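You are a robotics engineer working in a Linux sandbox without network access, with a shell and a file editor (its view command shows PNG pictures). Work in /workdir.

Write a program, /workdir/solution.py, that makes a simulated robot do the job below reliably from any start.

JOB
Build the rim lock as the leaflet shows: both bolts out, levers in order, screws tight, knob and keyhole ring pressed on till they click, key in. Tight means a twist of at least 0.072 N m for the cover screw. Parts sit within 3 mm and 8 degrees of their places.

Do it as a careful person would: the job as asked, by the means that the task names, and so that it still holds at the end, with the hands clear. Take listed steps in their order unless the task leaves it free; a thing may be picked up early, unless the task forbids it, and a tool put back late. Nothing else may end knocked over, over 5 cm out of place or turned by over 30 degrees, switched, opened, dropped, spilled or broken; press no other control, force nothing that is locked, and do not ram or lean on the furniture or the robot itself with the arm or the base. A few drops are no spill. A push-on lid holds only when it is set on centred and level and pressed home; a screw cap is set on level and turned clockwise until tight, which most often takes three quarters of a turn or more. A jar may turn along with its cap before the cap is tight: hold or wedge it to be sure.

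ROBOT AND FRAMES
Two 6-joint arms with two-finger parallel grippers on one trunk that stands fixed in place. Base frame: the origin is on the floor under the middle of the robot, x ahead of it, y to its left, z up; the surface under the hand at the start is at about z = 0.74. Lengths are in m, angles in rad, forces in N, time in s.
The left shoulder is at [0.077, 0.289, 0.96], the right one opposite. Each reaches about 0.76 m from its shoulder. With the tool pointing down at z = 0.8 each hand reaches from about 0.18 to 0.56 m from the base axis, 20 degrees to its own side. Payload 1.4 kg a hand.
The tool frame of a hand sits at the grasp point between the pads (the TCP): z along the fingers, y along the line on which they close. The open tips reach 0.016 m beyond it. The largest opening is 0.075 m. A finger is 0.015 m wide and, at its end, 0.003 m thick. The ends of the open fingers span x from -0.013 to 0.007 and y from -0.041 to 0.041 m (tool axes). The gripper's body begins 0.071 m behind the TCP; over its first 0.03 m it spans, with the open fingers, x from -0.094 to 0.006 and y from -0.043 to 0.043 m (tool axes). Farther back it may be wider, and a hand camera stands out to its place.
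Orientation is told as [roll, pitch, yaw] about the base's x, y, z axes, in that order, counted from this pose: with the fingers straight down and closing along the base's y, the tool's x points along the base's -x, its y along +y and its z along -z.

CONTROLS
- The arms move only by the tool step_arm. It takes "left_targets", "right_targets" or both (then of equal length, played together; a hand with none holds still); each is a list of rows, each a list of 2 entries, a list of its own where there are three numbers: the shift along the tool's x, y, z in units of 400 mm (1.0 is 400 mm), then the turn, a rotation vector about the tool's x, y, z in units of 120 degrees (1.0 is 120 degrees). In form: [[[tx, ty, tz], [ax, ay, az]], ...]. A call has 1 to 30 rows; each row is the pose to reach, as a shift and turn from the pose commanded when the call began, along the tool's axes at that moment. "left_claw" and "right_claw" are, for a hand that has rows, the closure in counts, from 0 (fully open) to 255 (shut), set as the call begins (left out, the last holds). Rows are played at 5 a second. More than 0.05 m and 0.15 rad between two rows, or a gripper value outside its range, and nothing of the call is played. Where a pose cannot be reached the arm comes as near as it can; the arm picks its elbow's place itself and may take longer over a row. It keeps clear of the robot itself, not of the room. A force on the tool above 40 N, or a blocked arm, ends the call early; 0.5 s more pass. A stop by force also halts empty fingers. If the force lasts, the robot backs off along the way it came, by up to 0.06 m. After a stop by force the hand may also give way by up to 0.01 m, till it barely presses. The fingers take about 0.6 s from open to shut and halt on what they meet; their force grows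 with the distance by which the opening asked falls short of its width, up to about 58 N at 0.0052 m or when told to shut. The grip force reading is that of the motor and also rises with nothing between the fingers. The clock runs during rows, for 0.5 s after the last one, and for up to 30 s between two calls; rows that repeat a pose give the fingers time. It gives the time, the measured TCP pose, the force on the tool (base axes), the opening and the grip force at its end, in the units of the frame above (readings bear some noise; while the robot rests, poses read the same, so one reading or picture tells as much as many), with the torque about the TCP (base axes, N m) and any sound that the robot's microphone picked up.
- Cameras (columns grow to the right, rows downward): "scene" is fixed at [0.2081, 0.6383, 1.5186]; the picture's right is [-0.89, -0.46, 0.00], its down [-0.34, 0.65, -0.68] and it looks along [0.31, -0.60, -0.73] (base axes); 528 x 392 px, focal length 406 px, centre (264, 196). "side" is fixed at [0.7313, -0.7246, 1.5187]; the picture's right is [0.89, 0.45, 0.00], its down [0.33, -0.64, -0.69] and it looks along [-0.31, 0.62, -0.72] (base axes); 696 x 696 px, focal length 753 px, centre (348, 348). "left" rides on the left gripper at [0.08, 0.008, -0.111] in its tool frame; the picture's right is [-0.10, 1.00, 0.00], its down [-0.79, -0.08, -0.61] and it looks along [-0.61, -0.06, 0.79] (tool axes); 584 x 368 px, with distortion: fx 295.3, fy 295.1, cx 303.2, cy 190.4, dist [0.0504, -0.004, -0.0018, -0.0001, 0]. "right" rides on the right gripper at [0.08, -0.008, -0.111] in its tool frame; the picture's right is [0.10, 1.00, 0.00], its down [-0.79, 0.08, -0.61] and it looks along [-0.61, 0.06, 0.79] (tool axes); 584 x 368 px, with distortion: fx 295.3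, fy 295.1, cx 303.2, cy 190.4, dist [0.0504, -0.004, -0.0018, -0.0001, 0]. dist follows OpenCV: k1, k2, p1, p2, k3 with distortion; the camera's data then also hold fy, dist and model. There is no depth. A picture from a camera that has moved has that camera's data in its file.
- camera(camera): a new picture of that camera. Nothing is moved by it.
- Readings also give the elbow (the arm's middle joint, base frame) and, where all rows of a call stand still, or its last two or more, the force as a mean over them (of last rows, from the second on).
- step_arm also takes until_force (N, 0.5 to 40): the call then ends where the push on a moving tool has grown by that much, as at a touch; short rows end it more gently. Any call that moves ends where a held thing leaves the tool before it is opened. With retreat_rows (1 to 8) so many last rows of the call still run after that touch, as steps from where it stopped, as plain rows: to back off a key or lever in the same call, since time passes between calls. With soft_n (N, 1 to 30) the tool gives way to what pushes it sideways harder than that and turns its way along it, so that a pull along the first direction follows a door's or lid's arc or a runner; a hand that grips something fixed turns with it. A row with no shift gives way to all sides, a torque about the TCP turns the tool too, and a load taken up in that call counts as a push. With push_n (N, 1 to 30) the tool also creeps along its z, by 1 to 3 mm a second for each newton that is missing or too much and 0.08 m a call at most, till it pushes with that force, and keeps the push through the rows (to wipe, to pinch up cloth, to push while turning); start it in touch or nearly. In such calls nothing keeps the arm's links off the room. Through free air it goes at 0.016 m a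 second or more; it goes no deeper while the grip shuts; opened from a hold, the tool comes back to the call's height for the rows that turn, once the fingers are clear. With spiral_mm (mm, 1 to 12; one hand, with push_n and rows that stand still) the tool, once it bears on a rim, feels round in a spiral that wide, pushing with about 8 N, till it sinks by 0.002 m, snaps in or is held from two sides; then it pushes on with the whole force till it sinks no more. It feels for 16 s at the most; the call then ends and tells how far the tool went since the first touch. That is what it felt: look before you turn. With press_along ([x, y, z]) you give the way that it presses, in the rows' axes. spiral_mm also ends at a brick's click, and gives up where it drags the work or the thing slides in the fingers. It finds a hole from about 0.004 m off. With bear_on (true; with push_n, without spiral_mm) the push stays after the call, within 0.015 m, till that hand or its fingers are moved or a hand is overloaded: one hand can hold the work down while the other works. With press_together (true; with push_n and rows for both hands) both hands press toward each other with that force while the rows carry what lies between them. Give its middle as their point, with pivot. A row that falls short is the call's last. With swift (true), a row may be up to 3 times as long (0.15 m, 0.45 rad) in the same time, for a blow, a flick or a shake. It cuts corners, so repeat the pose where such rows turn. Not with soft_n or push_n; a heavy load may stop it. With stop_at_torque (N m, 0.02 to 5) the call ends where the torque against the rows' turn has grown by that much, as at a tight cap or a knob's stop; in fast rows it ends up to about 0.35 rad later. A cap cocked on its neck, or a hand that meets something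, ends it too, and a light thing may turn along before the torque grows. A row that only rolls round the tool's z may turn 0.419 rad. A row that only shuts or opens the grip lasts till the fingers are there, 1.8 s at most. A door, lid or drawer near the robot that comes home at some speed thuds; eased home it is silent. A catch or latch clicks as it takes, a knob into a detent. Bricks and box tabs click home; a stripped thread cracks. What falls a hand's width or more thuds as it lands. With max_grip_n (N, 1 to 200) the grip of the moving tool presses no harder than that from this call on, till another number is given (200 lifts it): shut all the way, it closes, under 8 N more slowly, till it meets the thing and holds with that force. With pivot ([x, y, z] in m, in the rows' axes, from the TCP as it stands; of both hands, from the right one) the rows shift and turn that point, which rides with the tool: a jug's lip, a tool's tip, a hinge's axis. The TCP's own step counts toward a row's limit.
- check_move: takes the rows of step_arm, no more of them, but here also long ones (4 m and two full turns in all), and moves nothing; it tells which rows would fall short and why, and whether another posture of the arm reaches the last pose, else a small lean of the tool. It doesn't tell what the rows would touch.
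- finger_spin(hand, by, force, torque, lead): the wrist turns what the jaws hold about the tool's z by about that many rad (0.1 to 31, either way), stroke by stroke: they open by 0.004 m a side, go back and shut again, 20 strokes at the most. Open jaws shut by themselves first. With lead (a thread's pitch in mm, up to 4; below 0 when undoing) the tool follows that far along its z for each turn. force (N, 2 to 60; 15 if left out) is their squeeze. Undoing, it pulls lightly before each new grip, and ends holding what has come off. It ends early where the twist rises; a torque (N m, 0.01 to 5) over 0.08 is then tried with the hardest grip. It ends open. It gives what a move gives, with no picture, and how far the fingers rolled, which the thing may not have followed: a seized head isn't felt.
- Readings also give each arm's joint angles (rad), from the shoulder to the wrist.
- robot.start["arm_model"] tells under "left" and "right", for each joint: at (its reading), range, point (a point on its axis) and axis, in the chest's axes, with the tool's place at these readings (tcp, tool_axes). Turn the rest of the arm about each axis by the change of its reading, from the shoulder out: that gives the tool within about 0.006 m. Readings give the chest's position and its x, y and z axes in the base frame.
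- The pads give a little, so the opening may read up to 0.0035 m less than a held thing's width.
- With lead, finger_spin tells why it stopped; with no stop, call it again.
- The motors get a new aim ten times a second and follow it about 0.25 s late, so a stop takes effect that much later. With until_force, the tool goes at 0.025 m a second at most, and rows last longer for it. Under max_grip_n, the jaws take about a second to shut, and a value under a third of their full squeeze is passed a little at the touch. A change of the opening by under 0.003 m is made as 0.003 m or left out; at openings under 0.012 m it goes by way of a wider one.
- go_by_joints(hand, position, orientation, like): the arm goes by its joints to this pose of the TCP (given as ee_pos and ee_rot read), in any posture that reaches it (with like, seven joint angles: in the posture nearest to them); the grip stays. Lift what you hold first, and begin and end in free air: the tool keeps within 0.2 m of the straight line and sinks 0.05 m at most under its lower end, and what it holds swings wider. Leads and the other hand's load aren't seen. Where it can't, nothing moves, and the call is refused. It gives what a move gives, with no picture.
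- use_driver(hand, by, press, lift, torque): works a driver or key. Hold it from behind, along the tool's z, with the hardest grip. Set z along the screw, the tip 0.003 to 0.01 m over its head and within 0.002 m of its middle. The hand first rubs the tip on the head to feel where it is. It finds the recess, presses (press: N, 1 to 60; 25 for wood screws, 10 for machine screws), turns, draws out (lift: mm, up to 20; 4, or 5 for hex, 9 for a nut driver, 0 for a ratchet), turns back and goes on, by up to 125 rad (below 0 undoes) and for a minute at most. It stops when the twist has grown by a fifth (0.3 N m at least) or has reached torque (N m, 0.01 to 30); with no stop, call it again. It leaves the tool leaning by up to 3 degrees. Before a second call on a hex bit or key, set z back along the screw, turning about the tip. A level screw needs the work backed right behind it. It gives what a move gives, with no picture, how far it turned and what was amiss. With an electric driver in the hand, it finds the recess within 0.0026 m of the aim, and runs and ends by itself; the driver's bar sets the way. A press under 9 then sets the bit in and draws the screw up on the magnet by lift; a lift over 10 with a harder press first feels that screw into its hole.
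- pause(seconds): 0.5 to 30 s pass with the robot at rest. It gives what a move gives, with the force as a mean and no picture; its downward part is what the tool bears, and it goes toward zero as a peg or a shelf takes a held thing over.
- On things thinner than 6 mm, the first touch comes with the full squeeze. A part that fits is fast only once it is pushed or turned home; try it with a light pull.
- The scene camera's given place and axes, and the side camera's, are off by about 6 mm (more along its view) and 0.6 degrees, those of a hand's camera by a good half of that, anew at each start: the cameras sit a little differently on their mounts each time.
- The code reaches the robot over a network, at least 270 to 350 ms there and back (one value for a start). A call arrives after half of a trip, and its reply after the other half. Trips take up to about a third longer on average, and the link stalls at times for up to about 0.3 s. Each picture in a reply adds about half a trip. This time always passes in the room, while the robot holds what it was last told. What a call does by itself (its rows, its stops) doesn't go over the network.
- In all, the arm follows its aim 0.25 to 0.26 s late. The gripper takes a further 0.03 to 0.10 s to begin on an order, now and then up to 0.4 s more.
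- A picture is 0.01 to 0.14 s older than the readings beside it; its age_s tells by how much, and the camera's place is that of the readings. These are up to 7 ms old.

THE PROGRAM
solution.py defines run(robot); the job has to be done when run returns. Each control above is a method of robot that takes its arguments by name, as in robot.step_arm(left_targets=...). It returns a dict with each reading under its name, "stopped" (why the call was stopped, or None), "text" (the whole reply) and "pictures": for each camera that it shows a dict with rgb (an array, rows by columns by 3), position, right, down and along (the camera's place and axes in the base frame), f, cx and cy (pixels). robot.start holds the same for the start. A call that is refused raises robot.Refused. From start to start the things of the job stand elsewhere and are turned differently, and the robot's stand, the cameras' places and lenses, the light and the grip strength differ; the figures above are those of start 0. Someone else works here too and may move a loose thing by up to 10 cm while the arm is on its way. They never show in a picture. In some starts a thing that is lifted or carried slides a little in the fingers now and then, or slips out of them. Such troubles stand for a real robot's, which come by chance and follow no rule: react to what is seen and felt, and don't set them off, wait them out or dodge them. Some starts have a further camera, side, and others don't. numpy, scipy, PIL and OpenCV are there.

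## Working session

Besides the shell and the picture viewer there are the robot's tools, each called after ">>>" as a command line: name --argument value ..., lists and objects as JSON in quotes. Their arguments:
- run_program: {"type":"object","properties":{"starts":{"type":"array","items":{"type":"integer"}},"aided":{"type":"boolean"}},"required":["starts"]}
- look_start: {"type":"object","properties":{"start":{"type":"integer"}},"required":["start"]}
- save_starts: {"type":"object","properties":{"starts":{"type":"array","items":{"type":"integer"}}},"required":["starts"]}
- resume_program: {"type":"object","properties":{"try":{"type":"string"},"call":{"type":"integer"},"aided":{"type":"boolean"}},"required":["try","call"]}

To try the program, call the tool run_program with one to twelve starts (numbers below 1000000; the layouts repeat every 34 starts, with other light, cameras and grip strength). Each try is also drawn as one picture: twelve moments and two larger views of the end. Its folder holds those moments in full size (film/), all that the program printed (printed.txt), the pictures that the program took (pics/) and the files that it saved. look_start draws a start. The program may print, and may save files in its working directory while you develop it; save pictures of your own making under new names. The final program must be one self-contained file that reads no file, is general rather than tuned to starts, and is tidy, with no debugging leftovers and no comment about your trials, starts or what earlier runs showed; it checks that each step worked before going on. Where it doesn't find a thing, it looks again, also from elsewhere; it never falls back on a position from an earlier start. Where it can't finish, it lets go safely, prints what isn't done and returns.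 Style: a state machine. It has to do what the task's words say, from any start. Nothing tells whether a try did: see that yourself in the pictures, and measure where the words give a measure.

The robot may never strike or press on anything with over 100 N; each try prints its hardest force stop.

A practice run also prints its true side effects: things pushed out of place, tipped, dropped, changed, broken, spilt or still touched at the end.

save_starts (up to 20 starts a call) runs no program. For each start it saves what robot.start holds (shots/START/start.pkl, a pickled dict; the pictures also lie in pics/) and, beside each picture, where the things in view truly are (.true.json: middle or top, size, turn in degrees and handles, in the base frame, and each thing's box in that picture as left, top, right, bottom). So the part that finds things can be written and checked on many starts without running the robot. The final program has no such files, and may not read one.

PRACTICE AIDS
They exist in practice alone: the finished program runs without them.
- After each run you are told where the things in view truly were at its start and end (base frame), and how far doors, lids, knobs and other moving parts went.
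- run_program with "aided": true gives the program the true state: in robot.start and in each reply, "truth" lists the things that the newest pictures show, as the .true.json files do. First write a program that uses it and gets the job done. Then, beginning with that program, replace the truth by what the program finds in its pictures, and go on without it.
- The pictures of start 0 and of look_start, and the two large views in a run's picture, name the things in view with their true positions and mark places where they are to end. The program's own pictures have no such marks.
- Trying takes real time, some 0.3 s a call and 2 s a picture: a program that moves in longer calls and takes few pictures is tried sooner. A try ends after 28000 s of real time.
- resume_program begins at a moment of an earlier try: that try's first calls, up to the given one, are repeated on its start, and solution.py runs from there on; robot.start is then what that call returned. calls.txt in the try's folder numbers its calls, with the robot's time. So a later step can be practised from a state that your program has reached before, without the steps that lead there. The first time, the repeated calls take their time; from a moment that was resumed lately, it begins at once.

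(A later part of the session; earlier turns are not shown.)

```bash
cd /workdir && cat src/f_arm.py
```

```text
# ---------------------------------------------------------------- one arm

TIPS = 16 * Z


def hand_points(opening):
    """Points on the fingers, palm, wrist and camera, in the tool's frame."""
    points = []
    for z in (16, 14, 11, 8, 4, 0, -5, -11, -18, -26, -37, -50):
        back, front, inner, outer = (np.interp(-z, -FINGER[:, 0], column) for column in FINGER.T[1:])
        points += [(x, side * (opening / 2 + y), z) for x in np.linspace(back, front, 5 if z > 6 else 7)
                   for y in (inner, outer) for side in (1, -1)]
    points += itertools.product(np.linspace(-94, 9, 6), np.linspace(-48, 48, 6), [-55])
    points += itertools.product((-94, -44, 9), (-48, 48), (-80, -105))
    points += itertools.product((-85, -44, -5), (-38, 38), (-140, -200))
    points += itertools.product((40, 74, 102), (-20, 20), (-104, -132))
    return np.array(points)


def hand_shapes(opening):
    return [(FINGERS[side], pose((0, side * opening / 2, 0))) for side in (1, -1)] + [(PALM, pose())]


def platform_gap(points):
    """How far points stay from the platform that the arms stand on."""
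    return np.maximum(points[..., 0] - PLATFORM_FRONT, points[..., 2] - PLATFORM_LEVELS[1])


def glide(start, end, stride=30.0, with_start=False):
    """Evenly spaced poses on the straight way from start to end."""
    shift, swing = end[:3, 3] - start[:3, 3], rotvec(end[:3, :3] @ start[:3, :3].T)
    count = int(max(np.linalg.norm(shift) / stride, np.linalg.norm(swing) / 0.1)) + 1
    return [nudged(start, np.r_[shift, swing] * k / count, start[:3, 3]) for k in range(not with_start, count + 1)]


def way_in(tools):
    """The direction from which the open hand comes to a thing that lies on the bench."""
    return unit(Z - 2 * tools[..., :3, 2])


def camera_pose(picture):
    axes = np.array([picture["right"], picture["down"], picture["along"]]).T
    return pose(np.array(picture["position"]) * 1000, Rotation.from_matrix(axes).as_matrix())


class Uncharted:
    """What is taken for granted about the bench until it has been surveyed."""
    HEADROOM = 90

    def roof(self, points):
        return TABLE + 35

    def leaflet_gap(self, points):
        return LEAFLET_FOOT + LEAFLET_SLOPE * (points[..., 2] - TABLE) - points[..., 0]


class Arm:
    """Moves one hand in true coordinates and takes its pictures.

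    The motors' readings are off by a constant angle and a little sag at each joint, and the
    camera and the shoulder sit a little off their mounts. `errors` holds all that once it has
    been measured. The first joint also has some play, which is kept track of as it turns.
    """
    SAFE_HEIGHT = TABLE + 125
    LAG = np.array([2.5, 3.5, 6.5, 6.5, 2.8, 3.0]) / 1000
    SHAKE = np.outer([1, -0.85, 0.7, -0.55, 0.4, -0.25, 0.1, 0], [8, 12, -11, 16, 12, 14]) / 1000
    ERROR_DOUBT = np.r_[np.radians([2.0] * 6), 5e-5, 8e-5, 2e-4, 2e-4, sigmas(0.8, 0.3), sigmas(5, 0.7)]
    PLAY, FOLDED = 0.0015, np.radians(-30)
    STIFFNESS = np.array([80, 80, 80, 10, 10, 10]) * 1000.0
    ATTITUDES = [turn(Z, yaw) @ turn(Y, -tilt) @ turn(X, lean) @ HAND_DOWN
                 for yaw in range(-165, 180, 15) for tilt in (-20, -10, 0, 10, 20, 30) for lean in (-15, 0, 15)]

    def __init__(self, robot, side):
        self.robot, self.side = robot, side
        self.sign = 1 if side == "left" else -1
        self.linkage = Linkage(robot.start["arm_model"][side], np.array(robot.start["chest position"]))
        self.swing, self.play_taken, self.clicked = 0.0, 0.0, False
        self.take(robot.start)
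        self.lose_aim()
        self.mount = inv(self.reading) @ camera_pose(robot.start["pictures"][side])
        self.balance = colour_balance(robot.start["pictures"][side]["rgb"])
        self.errors = np.zeros(len(self.ERROR_DOUBT))
        self.unload()
        self.ground = Uncharted()

    def take(self, reply):
        """Keeps the readings of a reply."""
        orientation = Rotation.from_euler("xyz", reply[f"{self.side}_ee_rot"]).as_matrix() @ HAND_DOWN
        reading = pose(np.array(reply[f"{self.side}_ee_pos"]) * 1000, orientation)
        swing = self.linkage.joints(reading)[0]
        self.swing, self.play_taken = swing, np.clip(self.play_taken + self.swing - swing, -self.PLAY, self.PLAY)
        self.reading = nudged(reading, np.r_[0, 0, 0, Z * self.play_taken], self.linkage.base)
        self.opening = reply[f"{self.side}_opening"] * 1000
        self.clicked |= bool(re.search("heard:.*(snap|click)", reply["text"]))
        self.reply = reply

    # ---- readings and true poses

    def camera(self, reading, errors):
        joints = self.linkage.joints(reading)
        frames = self.linkage.frames(joints)
        weight = apply(reading, (-44, 0, -110))
        levers = [np.cross(f[:3, k], f[:3, 3] - weight)[2] for f, k in zip(frames[1:5], Linkage.AXES[1:5])]
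        joints += errors[:6] + np.r_[0, errors[6:10] * levers, 0]
        camera = self.linkage.tool(joints) @ self.mount @ pose(errors[10:13], rot(errors[13:16]))
        return nudged(camera, errors[16:], self.linkage.base)

    def true_pose(self, reading):
        return self.camera(reading, self.errors) @ inv(self.mount)

    @property
    def tool(self):
        return self.true_pose(self.reading)

    def rough_joints(self, tools):
        shoulder = nudged(pose(), self.errors[16:], self.linkage.base)
        mount = self.mount @ pose(self.errors[10:13], rot(self.errors[13:16]))
        return self.linkage.joints(inv(shoulder) @ tools @ self.mount @ inv(mount)) - self.errors[:6]

    def leeway(self, tools):
        return self.linkage.leeway(self.rough_joints(tools))

    def drawn_in(self, tool):
        """A pose, or one a little nearer to the shoulder if the arm is too short for it."""
        inward = unit((self.linkage.base - tool[:3, 3]) * (1, 1, 0))
        nearer = (shifted(tool, by * inward) for by in range(16))
        return next((near for near in nearer if self.rough_joints(near)[2] > self.linkage.STRETCHED + 0.02), tool)

    def reading_for(self, tool):
        tool = self.drawn_in(tool)
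        if self.leeway(tool) < -3:
            raise Setback(f"a pose is out of the {self.side} arm's reach")
        reading = self.linkage.tool(self.rough_joints(tool))
        return reading @ inv(self.true_pose(reading)) @ tool

    # ---- moves

    def lose_aim(self):
        self.aim, self.aim_known = self.reading, False

    def try_play(self, aims, **options):
        """Commands a row of poses, given as the motors read them, and tells whether it was played to its end."""
        for chunk in np.array_split(np.array(aims), (len(aims) - 1) // 30 + 1):
            rows = [[list(s[:3, 3] / 400), list(np.degrees(rotvec(s[:3, :3])) / 120)] for s in inv(self.aim) @ chunk]
            self.take(self.robot.step_arm(**{f"{self.side}_targets": rows}, **options))
            self.aim = chunk[-1]
            if self.reply["stopped"] or "out of reach" in self.reply["text"]:
                self.lose_aim()
                return False
        return True

    def play(self, aims, **options):
        if not self.try_play(aims, **options):
            raise Setback(self.reply["stopped"] or f"the {self.side} hand fell short of a pose")

    def compliance(self, tool, point=TIPS):
        """By how much each joint's aim has to lead for every newton that a point of the tool presses down."""
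        frames = self.linkage.frames(self.rough_joints(self.drawn_in(tool)) + self.errors[:6])
        arms = [np.cross(apply(frames[-1], point) - f[:3, 3], f[:3, k])[2] for f, k in zip(frames, Linkage.AXES)]
        return np.nan_to_num(arms) / self.STIFFNESS

    def droop(self, tool):
        """By how much the load pulls each joint down."""
        return self.weight * self.compliance(tool, self.load.mean(0)) if self.weight else 0.0

    def aims_for(self, tools, forces=0.0, point=TIPS):
        """Aims that take the hand from the first of some poses through the others, pressing down with some forces.

        Each leads its pose by as much as friction, the load and the force hold the joints back.
        """
        joints, lags = self.linkage.joints(np.array([self.reading_for(tool) for tool in tools])), [np.zeros(6)]
        for turned in np.nan_to_num(np.diff(joints, axis=0)):
            lags.append(np.clip(lags[-1] + 2 * turned, -self.LAG, self.LAG))
        leads = np.array(lags) - self.droop(tools[-1]) + np.outer(forces, self.compliance(tools[-1], point))
        return list(self.linkage.tool(joints + leads)[1:])

    def move(self, target, stride=15.0, force=0.0):
        self.follow(self.aims_for(glide(self.tool, target, stride, True), force))

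    def rock(self, aims):
        """Plays aims that swing to and fro and die away, which leaves the first joint in the middle of its play."""
        self.play(glide(self.aim, aims[0], 15.0) + aims[1:])
        self.play_taken = 0.0
        self.take(self.reply)

    def ease(self, target, *onward, force=0.0):
        """Goes to a pose, shakes the friction out of the joints there, and goes on through some further poses."""
        joints = self.linkage.joints(self.reading_for(target)) - self.droop(target)
        forces = force * np.linspace(0, 1, len(onward) + 1) ** 4
        self.rock([*self.linkage.tool(joints + np.r_[self.SHAKE[-1:], self.SHAKE]), *self.aims_for([target, *onward], forces)])

    def land(self, target, way, height):
        """Comes straight down on a pose, and again if the fingertips end too far off. They may stop short on the table."""
        short = max(TABLE + 1.3 - apply(target, hand_points(self.opening))[:, 2].min(), 0)
        lead = np.zeros(3)
        for attempt in range(6):
            goal = shifted(target, lead - min(2 * short, 2) * Z)
            self.ease(*glide(shifted(goal, height * way), goal, 4.0, True))
            miss = twist_between(self.tool, target, TIPS)[:3]
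            miss[2] = min(miss[2] + short, 0) if short else miss[2]
            harmless = 0.4 * (miss @ target[:3, 1]) * target[:3, 1]
            if np.linalg.norm((miss - harmless) / (1.3, 1.3, 0.8)) < 1 + attempt / 5 or np.linalg.norm(miss) > 10:
                break
            lead = np.clip(lead + 0.4 * miss, -1.5, 1.5)
        if np.linalg.norm(miss) > 4:
            raise Setback(f"something is in the way of the {self.side} hand")

    def press(self):
        """Presses straight down, harder and harder, till something clicks or the robot will press no more."""
        start, compliance = self.aim, self.compliance(self.tool)
        for force in (6, 10, 14, 18, 22, 26, 30, 33, 40):
            aim = self.linkage.tool(self.linkage.joints(start) + compliance * force)
            if not self.try_play(glide(self.aim, aim, 6.0) + [aim] * 2):
                return
            if self.clicked:
                break
        self.play(glide(self.aim, start, 10.0))

    def drag(self, by):
        """Bears lightly on what the fingertips touch, and draws it along."""
        start = self.tool
        self.move(start, force=3.0)
        self.move(shifted(start, by), 5.0, 3.0)
        self.move(shifted(self.tool, 20 * Z))

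    def outline(self, joints):
        """Where the points of the hand and of its load truly are at some joint angles."""
        return apply(self.true_pose(self.linkage.tool(joints)), np.vstack([hand_points(self.opening), self.load]))

    def lifted(self, joints, rise, back):
        """Joint angles with the tool that much higher and nearer. At its limits the arm draws in and the wrist gives way."""
        inward = -turn(Z, np.degrees(joints[0])) @ X
        options = self.linkage.joints(np.array([shifted(self.linkage.tool(joints), Z * rise + inward * (back + by))
                                                for by in np.linspace(0, rise, 8)]))
        bent = np.nan_to_num(options[:, 2], nan=-np.pi) > min(joints[2], self.linkage.STRETCHED + 0.06) - 1e-6
        chosen = options[bent.argmax()] if bent.any() else joints
        return np.clip(chosen, self.linkage.limits[:, 0] + 0.02, self.linkage.limits[:, 1] - 0.02)

    def route(self, start, end, level):
        """Joint angles for the way up, across and down. The hand and its load cross above a level, clear of the leaflet."""
        def climb(joints, back=0.0):
            rise = max(0.0, level - self.outline(joints)[:, 2].min())
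            return [self.lifted(joints, by, back) for by in np.linspace(0, rise, int(rise / 20) + 2)]

        def leaflet_gap(way):
            return min(self.ground.leaflet_gap(self.outline(joints)).min() for joints in way)

        up, down = climb(start), climb(end)
        sweep = np.linspace(up[-1], down[-1], int(np.abs(down[-1] - up[-1]).max() / 0.09) + 2)
        for back in range(0, 200, 30):
            across = [climb(joints, back)[-1] for joints in sweep]
            if leaflet_gap(across) > min(20, leaflet_gap([up[-1], down[-1]]) - 4):
                break
        return up, across, down[::-1]

    def travel(self, target):
        """Goes to a pose in free air, no higher than it takes to clear what lies beneath the way."""
        start, end = self.linkage.joints(self.reading), self.linkage.joints(self.reading_for(target))
        points = np.vstack([self.outline(joints) for joints in self.route(start, end, self.SAFE_HEIGHT)[1]])
        spare = (points[:, 2] - self.ground.roof(points)).min() - self.ground.HEADROOM
        up, across, down = self.route(start, end, self.SAFE_HEIGHT - max(spare, 0))
        if not self.aim_known:
            self.follow(self.linkage.tool(np.array(up)))
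            self.regain_aim()
            up = up[-1:]
        self.follow(self.linkage.tool(np.array([*up[1:], *across, *down]) - self.droop(target)))

    def unload(self):
        self.load, self.weight = np.zeros((0, 3)), 0.0

    def follow(self, poses):
        self.play([aim for a, b in zip([self.aim, *poses], poses) for aim in glide(a, b, 40.0)])

    def regain_aim(self):
        """Commands an absolute pose, so that the relative rows count from a known one."""
        angles = Rotation.from_matrix(self.aim[:3, :3] @ HAND_DOWN).as_euler("xyz")
        self.take(self.robot.go_by_joints(hand=self.side, position=list(self.aim[:3, 3] / 1000),
                                          orientation=list(angles)))
        self.aim_known = True

    def set_opening(self, width, force=200):
        claw = int(np.clip(round(255 * (1 - width / WIDEST)), 0, 255))
        for play in (self.try_play, self.play):
            if play([self.aim] * (4 if force > 8 else 8), max_grip_n=force, **{f"{self.side}_claw": claw}):
                break

    def open_wide(self):
        if self.opening < WIDEST - 1:
            self.set_opening(WIDEST)

    def withdraw(self):
        """Lets go of whatever the fingers may have caught, and takes them back and up as far as that can be done."""
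        self.unload()
        self.try_play(glide(self.aim, self.reading))
        self.set_opening(self.opening + 4)
        self.try_play(glide(self.aim, shifted(self.reading, 30 * way_in(self.reading)), 8.0))

    @property
    def rest(self):
        return pose((230, self.sign * 400, 960), turn(Z, self.sign * 20) @ HAND_DOWN)

    @property
    def parked(self):
        return np.linalg.norm((self.tool - self.rest)[:3, 3]) < 40

    def park(self):
        if not self.parked:
            self.travel(self.rest)

    # ---- pictures

    def place(self, view):
        """Sets the camera's pose, its colours and the hand's shapes of a picture by the present calibration."""
        view.camera, view.balance = self.camera(view.reading, self.errors), self.balance
        view.hand = [(shape, inv(self.mount) @ where) for shape, where in view.shapes]

    def look(self):
        self.take(self.robot.pause(seconds=0.5))
        view = View(self.robot.camera(camera=self.side)["pictures"][self.side])
        view.arm, view.reading, view.shapes = self, self.reading, hand_shapes(self.opening)
        self.place(view)
        return view

    def find_eye(self, pictures):
        """Measures where the camera sits on the hand, from the mean of some pictures of the open fingers."""
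        hand = pose(Z * 2 * TABLE)
        view = View(dict(pictures[0], rgb=np.mean([picture["rgb"] for picture in pictures], axis=0)), hand @ self.mount)
        match = Match([view], open_jaws(self.sign))
        jaws = match.search(hand, view.camera, steps(9, 0.6), steps(9, 0.6), steps(15, 1.5), [0], [0], [0])
        jaws = match.refine(jaws, view.camera, sigmas(4, 0.2), (2.5, 2, 1.5, 1, 0.7, 0.7, 0.7))
        self.mount = inv(jaws) @ view.camera

    def vantages(self, spot, distances):
        """Reachable poses from which the camera has a spot in plain sight, and how poor each view is."""
        sight = self.mount[:3, :3] @ unit(np.array([0, -0.27, 1]))
        tools = np.array([pose(spot - r @ (self.mount[:3, 3] + sight * d), r) for d in distances for r in self.ATTITUDES])
        slants = np.degrees(np.arccos(-tools[:, 2, :3] @ sight))
        flaws = np.maximum(slants, 22) + np.repeat(distances, len(self.ATTITUDES)) / 8 - min(distances) / 8
        ok = ((self.leeway(tools) > 5) & (self.rough_joints(tools)[:, 1] > self.FOLDED)
              & past_platform(spot - 10 * X, (tools @ self.mount)[:, :3, 3]))
        points = apply_each(tools[ok], hand_points(WIDEST)[::3])
        ok[ok] = ((points[..., 2] > self.ground.roof(points) + 35) & (self.ground.leaflet_gap(points) > 15)
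                  & (platform_gap(points) > 25)).all(1)
        return tools[ok], flaws[ok]

    def effort(self, tools):
        """Degrees by which the busiest joint has to turn to get to each pose."""
        return np.degrees(np.abs(self.rough_joints(tools) - self.linkage.joints(self.reading)).max(-1))

    def look_at(self, spot, distances):
        tools, flaws = self.vantages(spot, distances)
        if not len(tools):
            raise Setback(f"the {self.side} camera cannot be brought to a place")
        self.travel(tools[np.argmin(flaws + 0.25 * self.effort(tools))])
        return self.look()

    def stereo(self, spot, tools, flaws):
        """How poor the best pair of some vantages is that see a spot from well apart, and that pair."""
        if not len(tools):
            return np.inf, []
        sights = unit(apply_each(tools, self.mount[None, :3, 3])[:, 0] - spot)
        some = np.argsort(flaws + 0.05 * self.effort(tools))[:400]
        apart = np.degrees(np.arccos(np.clip(sights[some] @ sights[some].T, -1, 1)))
        joints = np.degrees(self.rough_joints(tools[some]))
        costs = (flaws[some, None] + flaws[some] + 1.5 * np.maximum(32 - apart, 0)
                 + 0.05 * np.abs(joints[:, None] - joints).max(-1))
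        return costs.min(), tools[some[list(np.unravel_index(costs.argmin(), costs.shape))]]
```

```bash
cd /workdir && cat src/g_parts.py && cat src/k_hold.py
```

```text
# ---------------------------------------------------------------- the parts and how to hold them

PAD = np.array([(x, 0, z) for z in np.arange(16, -12, -0.25) for x in np.arange(-27, 5.6, 0.25)
                if x >= -5.2 - (16 - z) * 0.8])
TILTS = steps(60, 7.5)
ASIDE = np.arange(-45, 1, 7.5)    # at these tilts the camera sees a rod in the fingers from its side
SPINS = [flat(0, 0, 0, yaw) for yaw in range(0, 360, 15)]


@dataclass
class Grip:
    tool: np.ndarray    # the tool's pose in the part's frame
    width: float
    slack: float        # how much wider than that the fingers come to it
    cost: float
    final: bool         # the part can be put home in this grip


def pinches(point, across, width, beyond, cost=0.0, final=True, down=-Z, tilts=TILTS, leans=(0,), slack=8.0):
    """Grips that close along `across` on a point, with the fingertips that far beyond it."""
    grips = []
    for tilt in tilts:
        r = turn(Y, tilt)
        depths = PAD @ r[2]
        spot = PAD[np.abs(depths - depths.max() + beyond) < 0.2].mean(0)
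        for y, lean in itertools.product((across, -across), leans):
            axes = np.c_[np.cross(y, down), y, down] @ turn(X, lean)
            grips.append(Grip(pose(point - axes @ r @ spot, axes @ r), width, slack,
                              cost + (lean / 12) ** 2, final and not lean))
    return grips


def round_about(point, width, beyond, yaws, cost=0.0, tilts=TILTS):
    return [grip for yaw in yaws for grip in pinches(point, turn(Z, yaw) @ X, width, beyond, cost, tilts=tilts)]


def any_way(point, across, width, beyond, cost=1.0, down=-Z, thin=False):
    """Grips from all sides on a line through a part. They only serve to carry it.

    A leaning hand has to go deeper for both fingers to meet the edges of a thin part.
    """
    return [grip for quarter in range(4) for lean in np.array([-1, 0, 1]) * (12 if thin else 15)
            for grip in pinches(point, across, width, beyond + thin * abs(lean) * width / 115, cost, False,
                                turn(across, 90 * quarter) @ down, steps(45, 15), [lean])]


def askew(point, width, beyond, down):
    """Grips on a lying rod that bring it round as the fingers close."""
    return [grip for skew in (-40, -20, 20, 40)
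            for grip in pinches(point, turn(down, skew) @ X, width, beyond, 1.5 + (skew / 25) ** 2, False, down,
                                steps(45, 15), (-15, 0, 15), 10 + abs(skew) / 4)]


def lying(shape, rotation=np.eye(3), height=0.0):
    """The pose in which a shape, so turned, rests with its middle over the origin."""
    corners = np.vstack(shape.corners) @ rotation.T
    low, high = corners.min(0), corners.max(0)
    return pose((*-(low + high)[:2] / 2, height - low[2]), rotation)


@dataclass(eq=False)
class Thing:
    """Something on the bench, and how to know it in a picture."""
    name: str
    shape: Shape
    colour: str
    rests: list = None          # poses in which it may lie, the likeliest first
    mark: Shape = None          # the piece of it that has the colour, if not all
    ground: str = "table"       # what is seen round that piece; None for anything else
    cue: str = "shade"          # what shows its edges best against the table
    rock: float = 0.0           # mm and degrees by which it may lie off its resting pose
    twins: list = None          # turns that leave it as it was
    where: np.ndarray = None
    tumbled: bool = False       # it lies in none of its resting poses

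    def __post_init__(self):
        self.rests = self.rests or [lying(self.shape)]
        self.twins = np.array(self.twins or [pose()])

    @property
    def middle(self):
        return apply(self.where, self.shape.centre)

    @property
    def looseness(self):
        """The spread of its pose, in base axes, about a fair guess of where it lies."""
        return sigmas((5, 5, self.rock or 0.3), (self.rock or 0.2, self.rock or 0.2, 8))

    @property
    def least_score(self):
        """The share of its edges that has to show for it to count as seen."""
        return {"steel": 0.12 + self.shape.radius / 400, "brass": 0.35, "any": 0.45}.get(self.colour, 0.28)

    def nearest_rest(self, where):
        """The resting pose that is nearest to a fitted one."""
        rest, twin = min(itertools.product(self.rests, self.twins), key=lambda pair: np.linalg.norm(
            (pair[0][2] - (where @ pair[1])[2] + (0, 0, 0, TABLE)) * (50, 50, 50, 1)))
        turned = (where @ twin)[:3, :3] @ rest[:3, :3].T
        place = flat(0, 0, TABLE, heading(turned[:2, 0] + turned[1::-1, 1] * (1, -1))) @ rest @ inv(twin)
        return shifted(place, (apply(where, self.shape.centre) - apply(place, self.shape.centre)) * (1, 1, 0))

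    def rests_at(self, where, within):
        """Tells whether a pose is within about so many mm of a resting one."""
        shift, angle = self.apart(where, self.nearest_rest(where))
        return shift < within + self.rock and angle < within * (2 + 40 / self.shape.radius) + self.rock

    def at_rest(self, where):
        return where if self.rock or self.tumbled else self.nearest_rest(where)

    def lay(self, where, within):
        """Takes it to lie at a pose, or in the nearest resting pose if that is within so many mm."""
        self.tumbled = not self.rests_at(where, within)
        self.where = self.at_rest(where)

    def is_round(self, where):
        return len(self.twins) >= len(SPINS) and abs(where[2, 2]) > 0.9

    def apart(self, a, b):
        """By how many mm and degrees two poses of it differ."""
        shift = np.linalg.norm(twist_between(a, b, self.shape.centre)[:3])
        if len(self.twins) >= len(SPINS):
            cosine = a[:3, 2] @ b[:3, 2]
            return shift, np.degrees(np.arccos(min(1.0, abs(cosine) if self.shape in (SPRING, RING) else cosine)))
        return shift, min(angle_between(a @ twin, b) for twin in self.twins)


@dataclass(eq=False)
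class Part(Thing):
    """A piece of the lock, and how it goes in."""
    home: np.ndarray = None     # its pose in the case's frame
    entry: float = 0.0          # how far above its home it begins to be guided
    drop: float = 0.0           # how far above its home the fingers may stop
    enough: float = 2.5         # up to this far above its home it may be let go
    proud: float = 2.2          # up to this far above its home it counts as being in, if not yet fast
    weight: float = 0.2
    slides: bool = False        # nothing holds it in its place along its x
    tip: tuple = (0, 0, 0)      # the point of it that has the least room going in
    grips: list = None
    finish: str = None          # "screw" or "press", if it has to be made fast
    failed_grips: list = field(default_factory=list)
    found_at: list = field(default_factory=list)
    last_seen: np.ndarray = field(default_factory=lambda: flat(400, 0, TABLE + 100))
    fast: bool = False
    fitted: bool = False

    def is_in(self, home):
        """Tells whether it has gone into its place, whether or not it has been made fast."""
        shift = twist_between(home, self.where, self.shape.centre)
        return np.hypot(*shift[:2]) < 2.4 and -2.5 < shift[2] < self.proud and self.apart(home, self.where)[1] < 6.5

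    def shunned(self, tools):
        """An extra cost on the grips that are like one that has failed."""
        return sum(1.5 * np.exp(((tools[:, :3, :3] * t[:3, :3]).sum((1, 2)) - 3) * 4) for t in self.failed_grips)


def fixtures():
    return (Thing("case", CASE, "dark", [pose()], mark=Shape(box(-75, 75, -56, 56, 8, RIM)), ground="warm"),
            Thing("lever rack", RACK, "warm"), Thing("spindle stand", STAND, "warm"),
            Thing("screwdriver", DRIVER, "any", [lying(DRIVER, turn(Y, 92))], ground=None, twins=SPINS))


def works():
    """The parts that go into the case, in the leaflet's order."""
    yield Part("deadbolt", DEADBOLT, "brass", home=pose((*PIVOT, FLOOR)), entry=19, weight=1.45, slides=True, tip=(30, 0, 0),
               grips=pinches((78, 0, 9), Y, 24, 3) + pinches((101, 0, 10), Y, 24, 2, 1)
               + pinches((88.5, 0, 10), X, 36.1, 4, 0.3) + any_way((80, 0, 8), Y, 24, 3)
               + any_way((80, 0, 8), Z, 16, 3, down=Y) + any_way((35, 0, 1.5), Y, 20, 2, 2))
    tail = Shape(Prism(arc(0, 0, 9.5, 98, 262) + [(31, -13.8), (31, 10), (20.3, 12.3)], 0, 3))
    flat_grips = (pinches((42, 0, 1.5), Y, 28, 2.0) + pinches((42, 0, 1.5), Y, 28, 1.3, 0.5)
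                  + pinches((12.4, 0, 1.5), X, 43.8, 1.3, 4, False, slack=4.5)
                  + pinches((60, 0, 1.5), X, 8, 1.3, 9, False, slack=4.5)
                  + any_way((42, 0, 1.5), Y, 28, 2, 2, thin=True) + any_way((55, 0, 1.5), Y, 28, 1.5, 2, thin=True)
                  + any_way((0, 0, 1.5), Y, 19.2, 1.5, 2, thin=True) + any_way((20, 0, 1.5), Z, 3, 0.5, 2, Y))
    for k, colour in enumerate(("red", "yellow", "green", "blue", "white")):
        yield Part(f"{colour} lever", LEVER, colour, [lying(LEVER, height=14), lying(LEVER)], tail, None,
                   home=pose((*PIVOT, 15 + 3 * k)), entry=16 - 3 * k, drop=0.3, enough=min(4, 14.4 - 3 * k), weight=0.4,
                   grips=flat_grips)
    yield Part("latch", LATCH, "brass", home=pose((-55.5, LATCH_LINE, FLOOR)), entry=19, weight=0.85, slides=True, tip=(85, 0, 0),
               grips=pinches((66, 0, 1.8), Y, 10, 1.8, 0.8) + pinches((127.5, 7, 11), X, 34, 2.5, 0.5)
               + any_way((119, 0, 8), Y, 20, 3, 0.5) + any_way((119, 0, 8), Z, 16, 3, down=Y)
               + any_way((85, 0, 1.8), Y, 10, 1.8))
    yield Part("follower", FOLLOWER, "brass", home=flat(*HUB, FLOOR, -90), entry=9, enough=1,
               grips=round_about((0, 0, 15.3), 17.8, 2.7, range(0, 180, 15), 0.4)
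               + round_about((0, 0, 13), 17.8, 4, range(60, 121, 15)) + any_way((0, 0, 9), Y, 17.8, 3)
               + any_way((0, 0, 9), Z, 18, 3, down=Y) + any_way((23, 0, 9.5), Y, 7, 2.5, 2))
    yield Part("spring", SPRING, "steel", [lying(SPRING, turn(Y, 90), 0.4)], cue="tint",
               twins=[spin @ pose(r=turn(X, flip)) for spin in SPINS[::2] for flip in (0, 180)],
               home=pose((40.5, LATCH_LINE, 21.5), turn(Y, 90)), entry=12.5, drop=2, enough=4.5, proud=5.7,
               grips=pinches((0, 0, 0), Y, 12, 2.5, down=X) + pinches((0, 0, 0), Y, 12, 2.5, 0.7, down=X, slack=4.5)
               + any_way((0, 0, 8), Y, 12, 3) + pinches((0, 0, 0), Z, 27, 3.5, 2, False, down=X))


def trim():
    """The cover and what goes onto it, in the leaflet's order."""
    yield Part("cover", COVER, "dark", [lying(COVER, height=8)], rock=12, home=pose((0, 0, RIM)), entry=4.3,
               enough=2, weight=2.9, tip=(-46, 0, 0),
               grips=[grip for off in steps(75, 15) for grip in round_about((*HUB, 9), 23.8, 5, [22 + off], (off / 35) ** 2)])
    level = turn(X, 79.5) @ -Z
    by_head = (pinches((0, 0, 15.9), X, 8.8, 3.5, tilts=[0]) + pinches((0, 0, 15.9), X, 8.8, 4, 1, down=level)
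               + pinches((0, 0, 15.9), X, 8.8, 3.2, 1.2, False, level, leans=steps(20, 10))
               + askew((0, 0, 15.9), 8.8, 3.2, level)
               + pinches((0, 0, 8.9), np.cross(level, X), 17.8, 2.4, 3, False, level, steps(45, 15), (-15, 0, 15)))
    for name, hole in zip(("first", "second"), SCREW_HOLES):
        yield Part(f"{name} screw", SCREW, "steel", [lying(SCREW, turn(X, -79.5))], cue="tint", twins=SPINS,
                   home=pose((*hole, LID - 14)), entry=14, drop=6, enough=9.2, proud=9.5, grips=by_head, finish="screw")
    upright = [grip for tilt in (*ASIDE, 7.5) for cost in [(tilt / 30) ** 2 + (tilt > 0) / 2]
               for grip in pinches((0, 0, 32), X, 8, 7, cost, tilts=[tilt])
               + round_about((0, 0, 43), 7.7, 8, range(15, 90, 15), cost + 2.5, [tilt])]
    yield Part("spindle", SPINDLE, "steel", twins=SPINS[::6], home=flat(*HUB, FLOOR), entry=33.5, drop=11, enough=13.5,
               grips=upright + pinches((0, 0, 49), X, 7.7, 3.5, 4, down=Y) + any_way((0, 0, 20), X, 8, 3.5)
               + any_way((0, 0, 47), X, 7.7, 3.5))
    yield Part("rose", ROSE, "brass", twins=SPINS, home=pose((*HUB, LID)), entry=11.5, enough=4, weight=0.45,
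               grips=pinches((0, 0, 1.2), X, 46, 1.2) + pinches((0, 0, 1.2), X, 46, 3, 1, False, Z)
               + pinches((0, 0, 1.2), X, 46, 3, 2, False, Y))
    yield Part("keyhole ring", RING, "brass", twins=SPINS + [spin @ pose(9 * Z, turn(X, 180)) for spin in SPINS],
               home=pose((*RING_SEAT, LID)), entry=4.2, proud=3.5, finish="press",
               grips=pinches((0, 0, 6.3), X, 32, 3.2) + pinches((0, 0, 4.5), X, 32, 3, 1, False, Y))
    slanting = [grip for slope, width in ((30, 45.2), (45, 41.3), (60, 36.9)) for grip in pinches(
        (0, 0, 32.3), turn(Y, slope) @ X, width, 8, slope / 12, False, turn(Y, slope) @ -Z, steps(75, 7.5))]
    yield Part("knob", KNOB, "white", twins=SPINS, home=pose((*HUB, 45.5)), entry=20.5, enough=15, proud=16, weight=1.4,
               finish="press", grips=pinches((0, 0, 32.3), X, 48.8, 10) + any_way((0, 0, 32.3), X, 48.8, 8)
               + any_way((0, 0, 8), X, 22.4, 4) + slanting)
    level = turn(X, 97) @ -Z
    yield Part("key", KEY, "steel", [lying(KEY, turn(X, -97))], cue="tint", home=pose((*KEYHOLE, FLOOR)), entry=26, enough=9,
               grips=pinches((0, 0, 76), Y, 3.6, 13, tilts=ASIDE) + pinches((0, 0, 73.5), X, 32, 7, 3, tilts=ASIDE)
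               + pinches((0, 0, 76), Y, 3.6, 13, 5) + pinches((0, 0, 73.5), X, 32, 7, 8)
               + pinches((0, 0, 38), X, 6, 4, 0, False, level, leans=steps(30, 10))
               + pinches((0, 0, 26), X, 6, 4, 1, False, level, leans=steps(30, 10))
               + askew((0, 0, 38), 6, 4, level) + any_way((0, 0, 38), X, 6, 3, 1.5) + any_way((0, 0, 38), Y, 6, 3, 1.5))


# ---------------------------------------------------------------- a part in a hand

def track(match, guess, frame, doubt, *searches, toll=0.0):
    """Score and pose of a thing that most likely lies at the guess, but may have moved within some ranges.

    A move has to improve the score by `toll` for each mm.
    """
    spreads = (1.5, 1, 0.7, 0.7)
    near = match.refine(guess, frame, doubt, spreads)
    best = match.score(near), near
    bar = 1.15 * best[0] + 0.03
    for ranges in searches:
        far = match.refine(match.search(guess, frame, *ranges), frame, 3 * doubt, spreads)
        score, way = match.score(far), np.linalg.norm(apply(far - near, match.shape.skin), axis=1).max()
        if score - toll * way > bar:
            best, bar = (score, far), score - toll * way
    return best


class Hold:
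    """A part between the fingers of one hand."""
    SPOTS = np.dstack(np.meshgrid(steps(4, 0.25), steps(4, 0.25)))
    SWINGS, BEARING, TURNING = (2.0, 3.5, 5.0, 5.0), 0.4, 1.15

    def __init__(self, bench, arm, part, grip, where):
        """Shuts the fingers on a part that is at `where`."""
        self.bench, self.arm, self.part, self.grip = bench, arm, part, grip
        off = inv(arm.tool) @ where @ grip.tool
        self.in_hand = self.seat = pose(off[:3, 3] * (1, 0, 1), rot(rotvec(off[:3, :3]) * Y)) @ inv(grip.tool)
        arm.clicked = part.fast = False
        self.centre_search((0, 0))
        if grip.width < 13:
            arm.set_opening(0, 3)
        arm.set_opening(0)

    def bear(self):
        self.arm.load, self.arm.weight = apply(self.in_hand, self.part.shape.some(200)), self.part.weight

    @property
    def where(self):
        return self.arm.tool @ self.in_hand

    @property
    def firm(self):
        return max(0.85 * self.grip.width - 4.3, 0.6) < self.arm.opening < self.grip.width + 2

    def tool_for(self, where):
        return where @ inv(self.in_hand)

    def inspect(self, view):
        """Measures how the part sits in the fingers, starting from where it was last seen to come to rest."""
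        tool, where = self.arm.tool, self.arm.tool @ self.seat
        up = (where[:3, :3] @ self.part.home[2, :3]) if self.grip.final else Z
        frame = pose(apply(tool, Z * 10), np.c_[unit(np.cross(tool[:3, 1], up)), tool[:3, 1],
                                                unit(np.cross(np.cross(tool[:3, 1], up), tool[:3, 1]))])
        large = self.part.shape.radius > 20
        slips = [(steps(6, 1), steps(1, 1), steps(6, 2), [0], steps(12, 2), steps(2, 2)),
                 (steps(2, 1), steps(1, 1), steps(2, 2), [0], steps(6, 2), steps(20, 1))] if large else []
        score, where = track(self.bench.match([view], self.part, where), where, frame,
                             sigmas((0.7, 0.4, 0.6), (0.7, 1.5, 1.5)), *slips, toll=0.006)
        self.in_hand = inv(tool) @ where
        shift, angle = self.part.apart(self.seat, self.in_hand)
        if large and (shift > 1.5 or angle > 2.5):
            self.seat = self.in_hand
        self.part.where = None
        self.bear()
        return score

    def seen_from(self, view):
        """Measures how the part sits in the fingers from the other hand's picture, and tells its pose in that picture."""
        guess, fingers = self.arm.tool, hand_shapes(self.arm.opening)[:2]
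        match = Match([view], Group((self.part.shape, self.in_hand), *fingers))
        frame = pose(apply(guess, TIPS), view.camera[:3, :3])
        tool = match.search(guess, frame, steps(9, 1), steps(9, 1), steps(6, 3) + 3, [0], [0], steps(2, 2))
        tool = match.refine(tool, frame, sigmas(2, 1))
        sight = unit(apply(tool, TIPS) - view.eye)
        tool = shifted(tool, sight * (sight @ twist_between(tool, guess, TIPS)[:3]))    # the motors tell the distance better
        match = Match([view], self.part.shape, [(shape, tool @ where) for shape, where in fingers])
        _, where = track(match, tool @ self.in_hand, tool @ pose(10 * Z), sigmas((1, 0.5, 1), (0.5, 2, 1)),
                         (steps(4, 1), [0], steps(4, 1), [0], steps(10, 1), [0]), toll=0.006)
        self.in_hand = self.seat = inv(tool) @ where
        return where

    # ---- feeling it into its place

    def offset(self, home):
        return apply(self.where, self.part.tip) - apply(home, self.part.tip)

    def centre_search(self, spot):
        """Sets how likely the way in is to lie at each of the spots."""
        self.belief = 1 / (1 + ((self.SPOTS - spot) ** 2).sum(-1) / 4) ** 2

    def stir(self, home, spot, heights, swings, forces):
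        """Circles about a spot at some heights, twisting a little and bearing down, and tells where the part ends up."""
        part, arm, phases = self.part, self.arm, self.TURNING * np.arange(len(heights))
        tip = apply(home, part.tip)
        span = np.linalg.norm((apply(home, part.shape.skin) - tip)[:, :2], axis=1).max()
        twist = 0 if part.is_round(home) else min(0.8 / span, 0.09) / 4
        tools = [self.tool_for(nudged(home, np.r_[spot + swing * np.array([np.cos(phase), np.sin(phase)]),
                                                  height, 0, 0, twist * swing * np.sin(0.7 * phase)], tip))
                 for height, swing, phase in zip(heights, swings, phases)]
        arm.rock(arm.aims_for([arm.tool, *tools], np.r_[0, forces], apply(self.in_hand, part.tip)))
        return self.offset(home)

    def tap(self, home, spot, rim, swing):
        """Comes down on a rim, and slides over it in a widening spiral with a light load."""
        rows = np.arange(28)
        return self.stir(home, spot, rim + np.interp(rows, (0, 2, 20, 27), (3, -1, -1, -2.5)),
                         np.interp(rows, (1, 18, 21, 27), (0, swing, swing, 0)),
                         np.interp(rows, (0, 2, 20, 27), (0, self.BEARING, self.BEARING, 1)))

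    def push(self, home, start):
        rows = np.arange(10)
        return self.stir(home, start[:2], np.interp(rows, (-1, 4), (start[2], max(start[2] - 6, self.part.drop))),
                         np.interp(rows, (-1, 3, 9), (0, 1.5, 0)), np.interp(rows, (2, 8), (0, 1)))

    def feel_in(self, home):
        """Works the part down as far as it goes, trying again beside where it is held up, and tells whether it is in."""
        part, height = self.part, self.part.entry
        for swing in self.SWINGS:
            spot = self.SPOTS.reshape(-1, 2)[ndimage.gaussian_filter(self.belief, 2).argmax()]
            at = self.tap(home, spot, height, swing)
            if height - at[2] > 4:
                self.centre_search(np.clip(0.7 * at[:2], -1.5, 1.5))
            while height - at[2] > 1.5 and at[2] > part.drop + 0.5:
                height, at = at[2], self.push(home, at)
            if np.hypot(*at[:2]) > 6.5:    # the hand has skidded, and may have turned the part in the fingers
                return False
            if (height := at[2]) < part.enough:
                return True
            self.belief *= 1 - 0.6 * np.exp(-((self.SPOTS - spot) ** 2).sum(-1) / swing) * (swing > 2)
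        return height < part.proud

    def line_up(self, home):
        """Shifts a bolt, which is free to slide in its place, till it stands out as far as it should."""
        for _ in range(5):
            if abs(short := 0.4 - self.offset(home) @ home[:3, 0]) < 0.7:
                break
            goal = shifted(self.arm.tool, short * home[:3, 0] - Z)
            self.arm.ease(*glide(shifted(goal, 5 * Z), goal, 2.0, True), force=0.5)

    def let_go(self, way):
        """Opens the fingers as far as there is room, and takes them away."""
        arm = self.arm
        self.part.where, self.part.fast = self.where, arm.clicked
        arm.play([arm.reading] * 2)
        arm.set_opening(roomiest_opening(arm.tool, self.grip.width, RELEASE, self.bench.others(self.part)))
        arm.unload()
        arm.move(shifted(arm.tool, way), 8.0)
```

```bash
cd /workdir && cat src/j_plan.py
```

```text
# ---------------------------------------------------------------- choosing hands and grips

RELEASE = 3.5
HAND = hand_points(0)
SPREAD = hand_points(1) - HAND
SIGHT = np.linspace((80, 0, -111), (15, 0, 16), 10)
MARGIN = np.clip(-HAND[:, 2] - 10, 0, 35) / 5


def moved(tools, by):
    tools = tools.copy()
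    tools[..., :3, 3] += by
    return tools


def hand_at(tools, openings):
    return apply_each(tools, HAND + SPREAD * np.asarray(openings)[..., None, None])


def roomiest_opening(tool, width, least, things):
    """The opening, at least so much over a part's width, that leaves the fingers most room from it and from other things."""
    openings = np.minimum(width + np.arange(least, max(17, least + 1), 1.5), WIDEST)
    points = hand_at(tool[None], openings)
    dip = np.maximum(TABLE + 0.5 - points[..., 2].min(1), 0)
    return openings[np.min([gaps(points, things).min(1), (openings - width) / 2, 9 - 3 * dip], axis=0).argmax()]


def spread_out(tools, costs, count):
    """Indices of up to so many cheap grips that differ in their attitudes."""
    costs, chosen = costs.copy(), []
    while len(chosen) < count and np.isfinite(costs).any():
        chosen.append(costs.argmin())
        likeness = (tools[:, :3, :3] * tools[chosen[-1], :3, :3]).sum((1, 2))
        costs += np.exp((likeness - 3) * 8)
        costs[chosen[-1]] = np.inf
    return np.array(chosen, int)


@dataclass
class Plan:
    """A hand takes a part and puts it home, or sets it down at `stop`, or holds it out there for the other.

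    With `drag` it only lays a fingertip on the part and draws it that far.
    """
    cost: float = np.inf
    arm: Arm = None
    grip: Grip = None
    stop: np.ndarray = None
    taker: Arm = None
    taker_grip: Grip = None
    drag: np.ndarray = None


def cheapest(*plans):
    return min(plans, key=lambda plan: plan.cost, default=Plan())


class Planner:
    """Weighs all grips of a part by reach and clearance, for each hand and each way to its home."""
    RELAY, HANDOVER, DRAG = 3.0, 3.5, 11.0
    MEETING = np.array([330.0, 0.0, TABLE + 190])

    def __init__(self, bench, part):
        self.bench, self.part, self.others = bench, part, bench.others(part)
        grips = [g for g in part.grips if (part.shape.gap(hand_at(g.tool, g.width + g.slack)) - MARGIN).min() > 0.4]
        self.grips = [Grip(twin @ g.tool, g.width, g.slack, g.cost, g.final) for twin in part.twins for g in grips]
        self.tools, self.widths, self.slacks, self.own, final = (np.array([getattr(g, key) for g in self.grips])
                                                                 for key in ("tool", "width", "slack", "cost", "final"))
        self.own += part.shunned(self.tools)
        self.home = {}
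        for arm in bench.arms:
            costs = np.full(len(final), np.inf)
            costs[final] = self.home_costs(arm, self.tools[final], self.widths[final])
            self.home[arm] = np.tile(costs.reshape(len(part.twins), -1).min(0), len(part.twins))

    # ---- what a pose of the hand costs

    def reach_costs(self, arm, tools, rise):
        leeway = np.minimum(arm.leeway(tools), arm.leeway(moved(tools, rise)))
        strain = 1 / np.maximum(leeway, 1)
        return np.where(leeway > 2, 4 * strain + 30 * strain ** 2 + 2.5 * (1 + tools[..., 2, 2]), np.inf)

    def costs(self, arm, tools, widths, slacks, rise, most=400):
        """The cost of each pose of the hand, which comes to it from `rise` away."""
        costs = self.reach_costs(arm, tools, rise)
        ok = np.isfinite(costs) & (platform_gap(apply_each(tools, SIGHT)) > 0).all(1)
        heights = tools[ok, 2, :3] @ HAND.T + tools[ok, 2, :3] @ SPREAD.T * widths[ok, None] + tools[ok, 2, 3:]
        ok[ok] = (heights - MARGIN > TABLE - 0.6).all(1)
        rise = np.broadcast_to(rise, (len(tools), 3))
        for some in np.array_split(np.flatnonzero(ok), ok.sum() // most + 1):
            points = hand_at(tools[some], (widths + slacks)[some])
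            spare = (platform_gap(points) - 2 * MARGIN).min(1)
            free = (self.bench.leaflet_gap(points) > MARGIN).all(1) & (spare > 2)
            room = np.min([(gaps(points + share * rise[some, None], self.others) - MARGIN).min(1)
                           for share in (0, 0.2, 0.5)], axis=0)
            cluttered = (self.bench.clutter.gap(points) < MARGIN + 1).mean(1)
            dip = np.maximum(TABLE - points[..., 2].min(1), 0)
            costs[some] += (np.where(free & (room > 0), np.maximum(3 - room, 0) ** 2 / 4, np.inf)
                            + 4 * np.sqrt(cluttered) + (dip / 1.5) ** 2 + (np.maximum(14 - spare, 0) / 4) ** 2)
        return np.where(ok, costs, np.inf)

    def home_costs(self, arm, tools, widths, lift=0.0):
        home = shifted(self.bench.case.where @ self.part.home, Z * (self.part.drop + lift))
        steepness = unit(apply_each(home @ tools, SIGHT[:1])[:, 0] - apply(home, self.part.tip))[:, 2]
        return (self.costs(arm, home @ tools, widths, RELEASE, Z * (self.part.entry + 15)) + 2 * (1 - steepness)
                + 30 / np.maximum(arm.leeway(home @ tools), 1) ** 2)

    def pick_costs(self, arm, where, among=slice(None)):
        tools = where @ self.tools[among]
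        return self.costs(arm, tools, self.widths[among], self.slacks[among], 30 * way_in(tools)) + self.own[among]

    def down_costs(self, arm, places, tools, widths):
        """What it costs to set the part down in some grips, and by how much it falls as the fingers touch first."""
        falls = np.maximum(TABLE - hand_at(places @ tools, widths)[..., 2].min(1), 0)
        return self.costs(arm, moved(places @ tools, falls[:, None] * Z), widths, 8, 35 * Z) + falls / 3, falls

    # ---- the ways home

    def without_stop(self, picks):
        plans = []
        for arm, costs in picks.items():
            g = np.argmin(costs + self.home[arm])
            plans.append(Plan(costs[g] + self.home[arm][g], arm, self.grips[g]))
        return cheapest(*plans)

    def handovers(self, arm, among):
        """For each of some grips, the best plan that passes the part on to the other hand."""
        taker = next(other for other in self.bench.arms if other is not arm)
        onward = self.home[taker] + self.own
        takes = spread_out(self.tools, onward, 40)
        attitudes = Rotation.random(700, random_state=0).as_matrix()
        stops = np.array([pose(self.MEETING - r @ self.part.shape.centre, r) for r in attitudes])
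        give, take = (self.reach_costs(a, t := stops[:, None] @ self.tools[k], -45 * t[..., :3, 2])
                      + 3 * np.maximum(a.sign * t[..., 1, 2] + 0.4, 0) for a, k in ((arm, among), (taker, takes)))
        plans = []
        for column, g in enumerate(among):
            giver = [(shape, self.tools[g] @ where) for shape, where in hand_shapes(self.widths[g] + RELEASE)]
            room = np.min([(gaps(hand_at(self.tools[takes] @ pose(-Z * back), (self.widths + self.slacks)[takes]), giver)
                            - MARGIN).min(1, initial=99) for back in (0, 15)], axis=0)
            total = give[:, column, None] + take + onward[takes] + np.where(room > 0.5, 3 / np.maximum(room, 0.5), np.inf)
            plans.append(Plan())
            if np.isfinite(total).any():
                stop, t = np.unravel_index(total.argmin(), total.shape)
                plans[-1] = Plan(total.min() + self.HANDOVER, arm, self.grips[g], stops[stop], taker, self.grips[takes[t]])
        return plans

    def with_handover(self, picks):
        plans = []
        for arm, costs in picks.items():
            among = spread_out(self.tools, costs, 25)
            for g, plan in zip(among, self.handovers(arm, among)):
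                plan.cost += costs[g]
                plans.append(plan)
        return cheapest(*plans)

    def free_places(self, rest):
        """Poses on the table, in one attitude, with room all round."""
        rng = np.random.default_rng(len(self.part.failed_grips))
        spots = rng.uniform((250, -400, 0), (520, 400, 360), (2500, 3))
        places = np.array([flat(x, y, TABLE, yaw) @ rest for x, y, yaw in spots])
        points = apply_each(places, self.part.shape.some(60 + self.part.shape.area // 200))
        room = np.minimum(gaps(points, self.others), self.bench.clutter.gap(points)).min(1)
        return places[(room > min(11, room.max() - 0.1)) & (points[..., 0].min(1) > 225)][:600]

    def with_relay(self, picks, rest, onward):
        """The best plan that sets the part down, in that attitude, where a hand can take it better."""
        places = self.free_places(rest)
        upright = 3 * (1 + (rest @ self.tools)[:, 2, 2])
        firsts = {arm: spread_out(self.tools, costs + upright, 30) for arm, costs in picks.items()}
        seconds = {arm: spread_out(self.tools, costs + self.own + upright, 40) for arm, costs in onward.items()}
        rough = sum(np.min([(self.reach_costs(arm, places[:, None] @ self.tools[among], 45 * Z) + costs[arm][among])
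                            .min(1, initial=np.inf) for arm, among in side.items()], axis=0)
                    for side, costs in ((firsts, picks), (seconds, onward)))
        size = np.ptp(apply(rest, self.part.shape.skin), axis=0)
        best, wobble = Plan(), max(size[2] / size[:2].min() - 3, 0)
        for place in places[np.argsort(rough)[:25]]:
            again = min((self.pick_costs(arm, place, among) + onward[arm][among]).min(initial=np.inf)
                        for arm, among in seconds.items())
            for arm, among in firsts.items():
                costs, falls = self.down_costs(arm, place, self.tools[among], self.widths[among])
                total = picks[arm][among] + costs + again + self.RELAY + wobble
                if total.min(initial=np.inf) < best.cost:
                    k = total.argmin()
                    best = Plan(total[k], arm, self.grips[among[k]], shifted(place, falls[k] * Z))
        return best

    def drags(self):
        """The shifts along the bench that have room, and what taking the part costs after each."""
        part = self.part
        points = apply(part.where, part.shape.some(80))
        among = np.flatnonzero((part.where @ self.tools)[:, 2, 2] < -0.5)
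        among = among[::len(among) // 700 + 1]
        for by in (turn(Z, yaw) @ X * length for yaw in range(0, 360, 30) for length in (25, 55, 90)):
            swept = points + np.linspace(by / 6, by, 8)[:, None] + Z
            if gaps(swept, self.others).min() > 0 and self.bench.clutter.gap(swept[-1]).min() > 0 and swept[-1, :, 0].min() > 215:
                cost = min(self.pick_costs(arm, shifted(part.where, by), among).min(initial=np.inf) for arm in self.bench.arms)
                yield by, min(cost, 20 + (part.middle + by)[0] / 50) + np.linalg.norm(by) / 40

    def with_drag(self):
        """The best plan that draws the part, under a fingertip, to where it can be taken."""
        part, plans = self.part, []
        skin = apply(part.where, part.shape.skin)
        crest = skin[skin[:, 2] > skin[:, 2].max() - 1.5]
        turns = Rotation.random(5000, random_state=len(part.failed_grips)).as_matrix()
        drags = sorted(self.drags(), key=lambda drag: drag[1])[:5]
        for arm, opening in itertools.product(self.bench.arms, (0.0, WIDEST)):
            spot = crest[np.argmin(np.linalg.norm(crest - arm.linkage.base, axis=1)
                                   + 2 * np.linalg.norm(crest - part.middle, axis=1))]
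            tips = hand_points(opening)[:20] @ np.swapaxes(turns, 1, 2)
            lowest = np.exp(tips[..., 2:].min(1, keepdims=True) - tips[..., 2:])
            tools = np.array([pose(spot - tip, r) for tip, r in zip((tips * lowest).sum(1) / lowest.sum(1), turns)])
            tools = tools[(turns[:, 2, 2] < -0.3) & (turns[:, 2, 0] < 0.6)]
            widths = np.full(len(tools), opening)
            costs = self.costs(arm, tools, widths, 0, 20 * Z) + opening / 50 + part.shunned(inv(part.where) @ tools)
            among = np.argsort(costs)[:60]
            for by, onward in drags:
                total = costs[among] + sum(self.costs(arm, moved(tools[among], share * by), widths[among], 0, 20 * Z)
                                           for share in (0.5, 1)) / 4
                tool = inv(part.where) @ tools[among[total.argmin()]]
                plans.append(Plan(total.min() + onward + self.DRAG, arm, Grip(tool, opening, 0, 0, False), drag=by))
        return cheapest(*plans)

    def for_pressing(self):
        """The hand and grip that take the part most nearly upright in its home."""
        home = self.bench.case.where @ self.part.home
        slants = np.degrees(np.arccos(np.clip(-(home @ self.tools)[:, 2, 2], -1, 1)))
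        return self.without_stop({arm: self.pick_costs(arm, home) + slants for arm in self.bench.arms})

    def aside(self):
        """The best plan that only sets the part down somewhere else."""
        picks = {arm: self.pick_costs(arm, self.part.where) for arm in self.bench.arms}
        return self.with_relay(picks, lying(self.part.shape), self.home)

    def best(self):
        part = self.part
        picks = {arm: self.pick_costs(arm, part.where) for arm in self.bench.arms}
        upright = lying(part.shape, part.nearest_rest(part.where)[:3, :3])
        plan = self.without_stop(picks)
        if plan.cost > self.RELAY + 1.5:
            plan = cheapest(plan, self.with_relay(picks, upright, self.home))
        if plan.cost > self.HANDOVER + 3:
            plan = cheapest(plan, self.with_handover(picks))
        if not np.isfinite(plan.cost):
            rest = lying(part.shape, part.where[:3, :3])
            onward = {arm: np.full(len(self.grips), np.inf) for arm in self.bench.arms}
            for arm, costs in onward.items():
                among = spread_out(self.tools, self.own + 10 * (1 + (rest @ self.tools)[:, 2, 2]), 25)
                costs[among] = [p.cost for p in self.handovers(arm, among)]
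            plan = self.with_relay(picks, rest, onward)
        return plan if plan.cost < self.DRAG + 4 else cheapest(plan, self.with_drag())

    def face_home(self, hold):
        """Takes the held part as that of its twins which goes home best, and tells whether it can go home at all."""
        in_hands = hold.in_hand @ self.part.twins
        costs = self.home_costs(hold.arm, np.linalg.inv(in_hands), np.full(len(in_hands), hold.grip.width), 2.0)
        hold.in_hand, hold.seat = in_hands[costs.argmin()], hold.seat @ self.part.twins[costs.argmin()]
        return np.isfinite(costs.min())

    def way_down(self, hold):
        """A place on the table for a part that is in a hand, in its usual attitude if that can be."""
        shape = self.part.shape
        hanging = lying(shape, HAND_DOWN @ hold.in_hand[:3, :3], TABLE)
        for attitude in (self.part.nearest_rest(hanging), hanging, hold.where):
            places = self.free_places(lying(shape, attitude[:3, :3]))
            costs, falls = self.down_costs(hold.arm, places, inv(hold.in_hand), np.full(len(places), hold.arm.opening))
            if np.isfinite(costs).any():
                return shifted(places[costs.argmin()], falls[costs.argmin()] * Z)
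        raise Setback(f"there is no place to set the {self.part.name} down")
```

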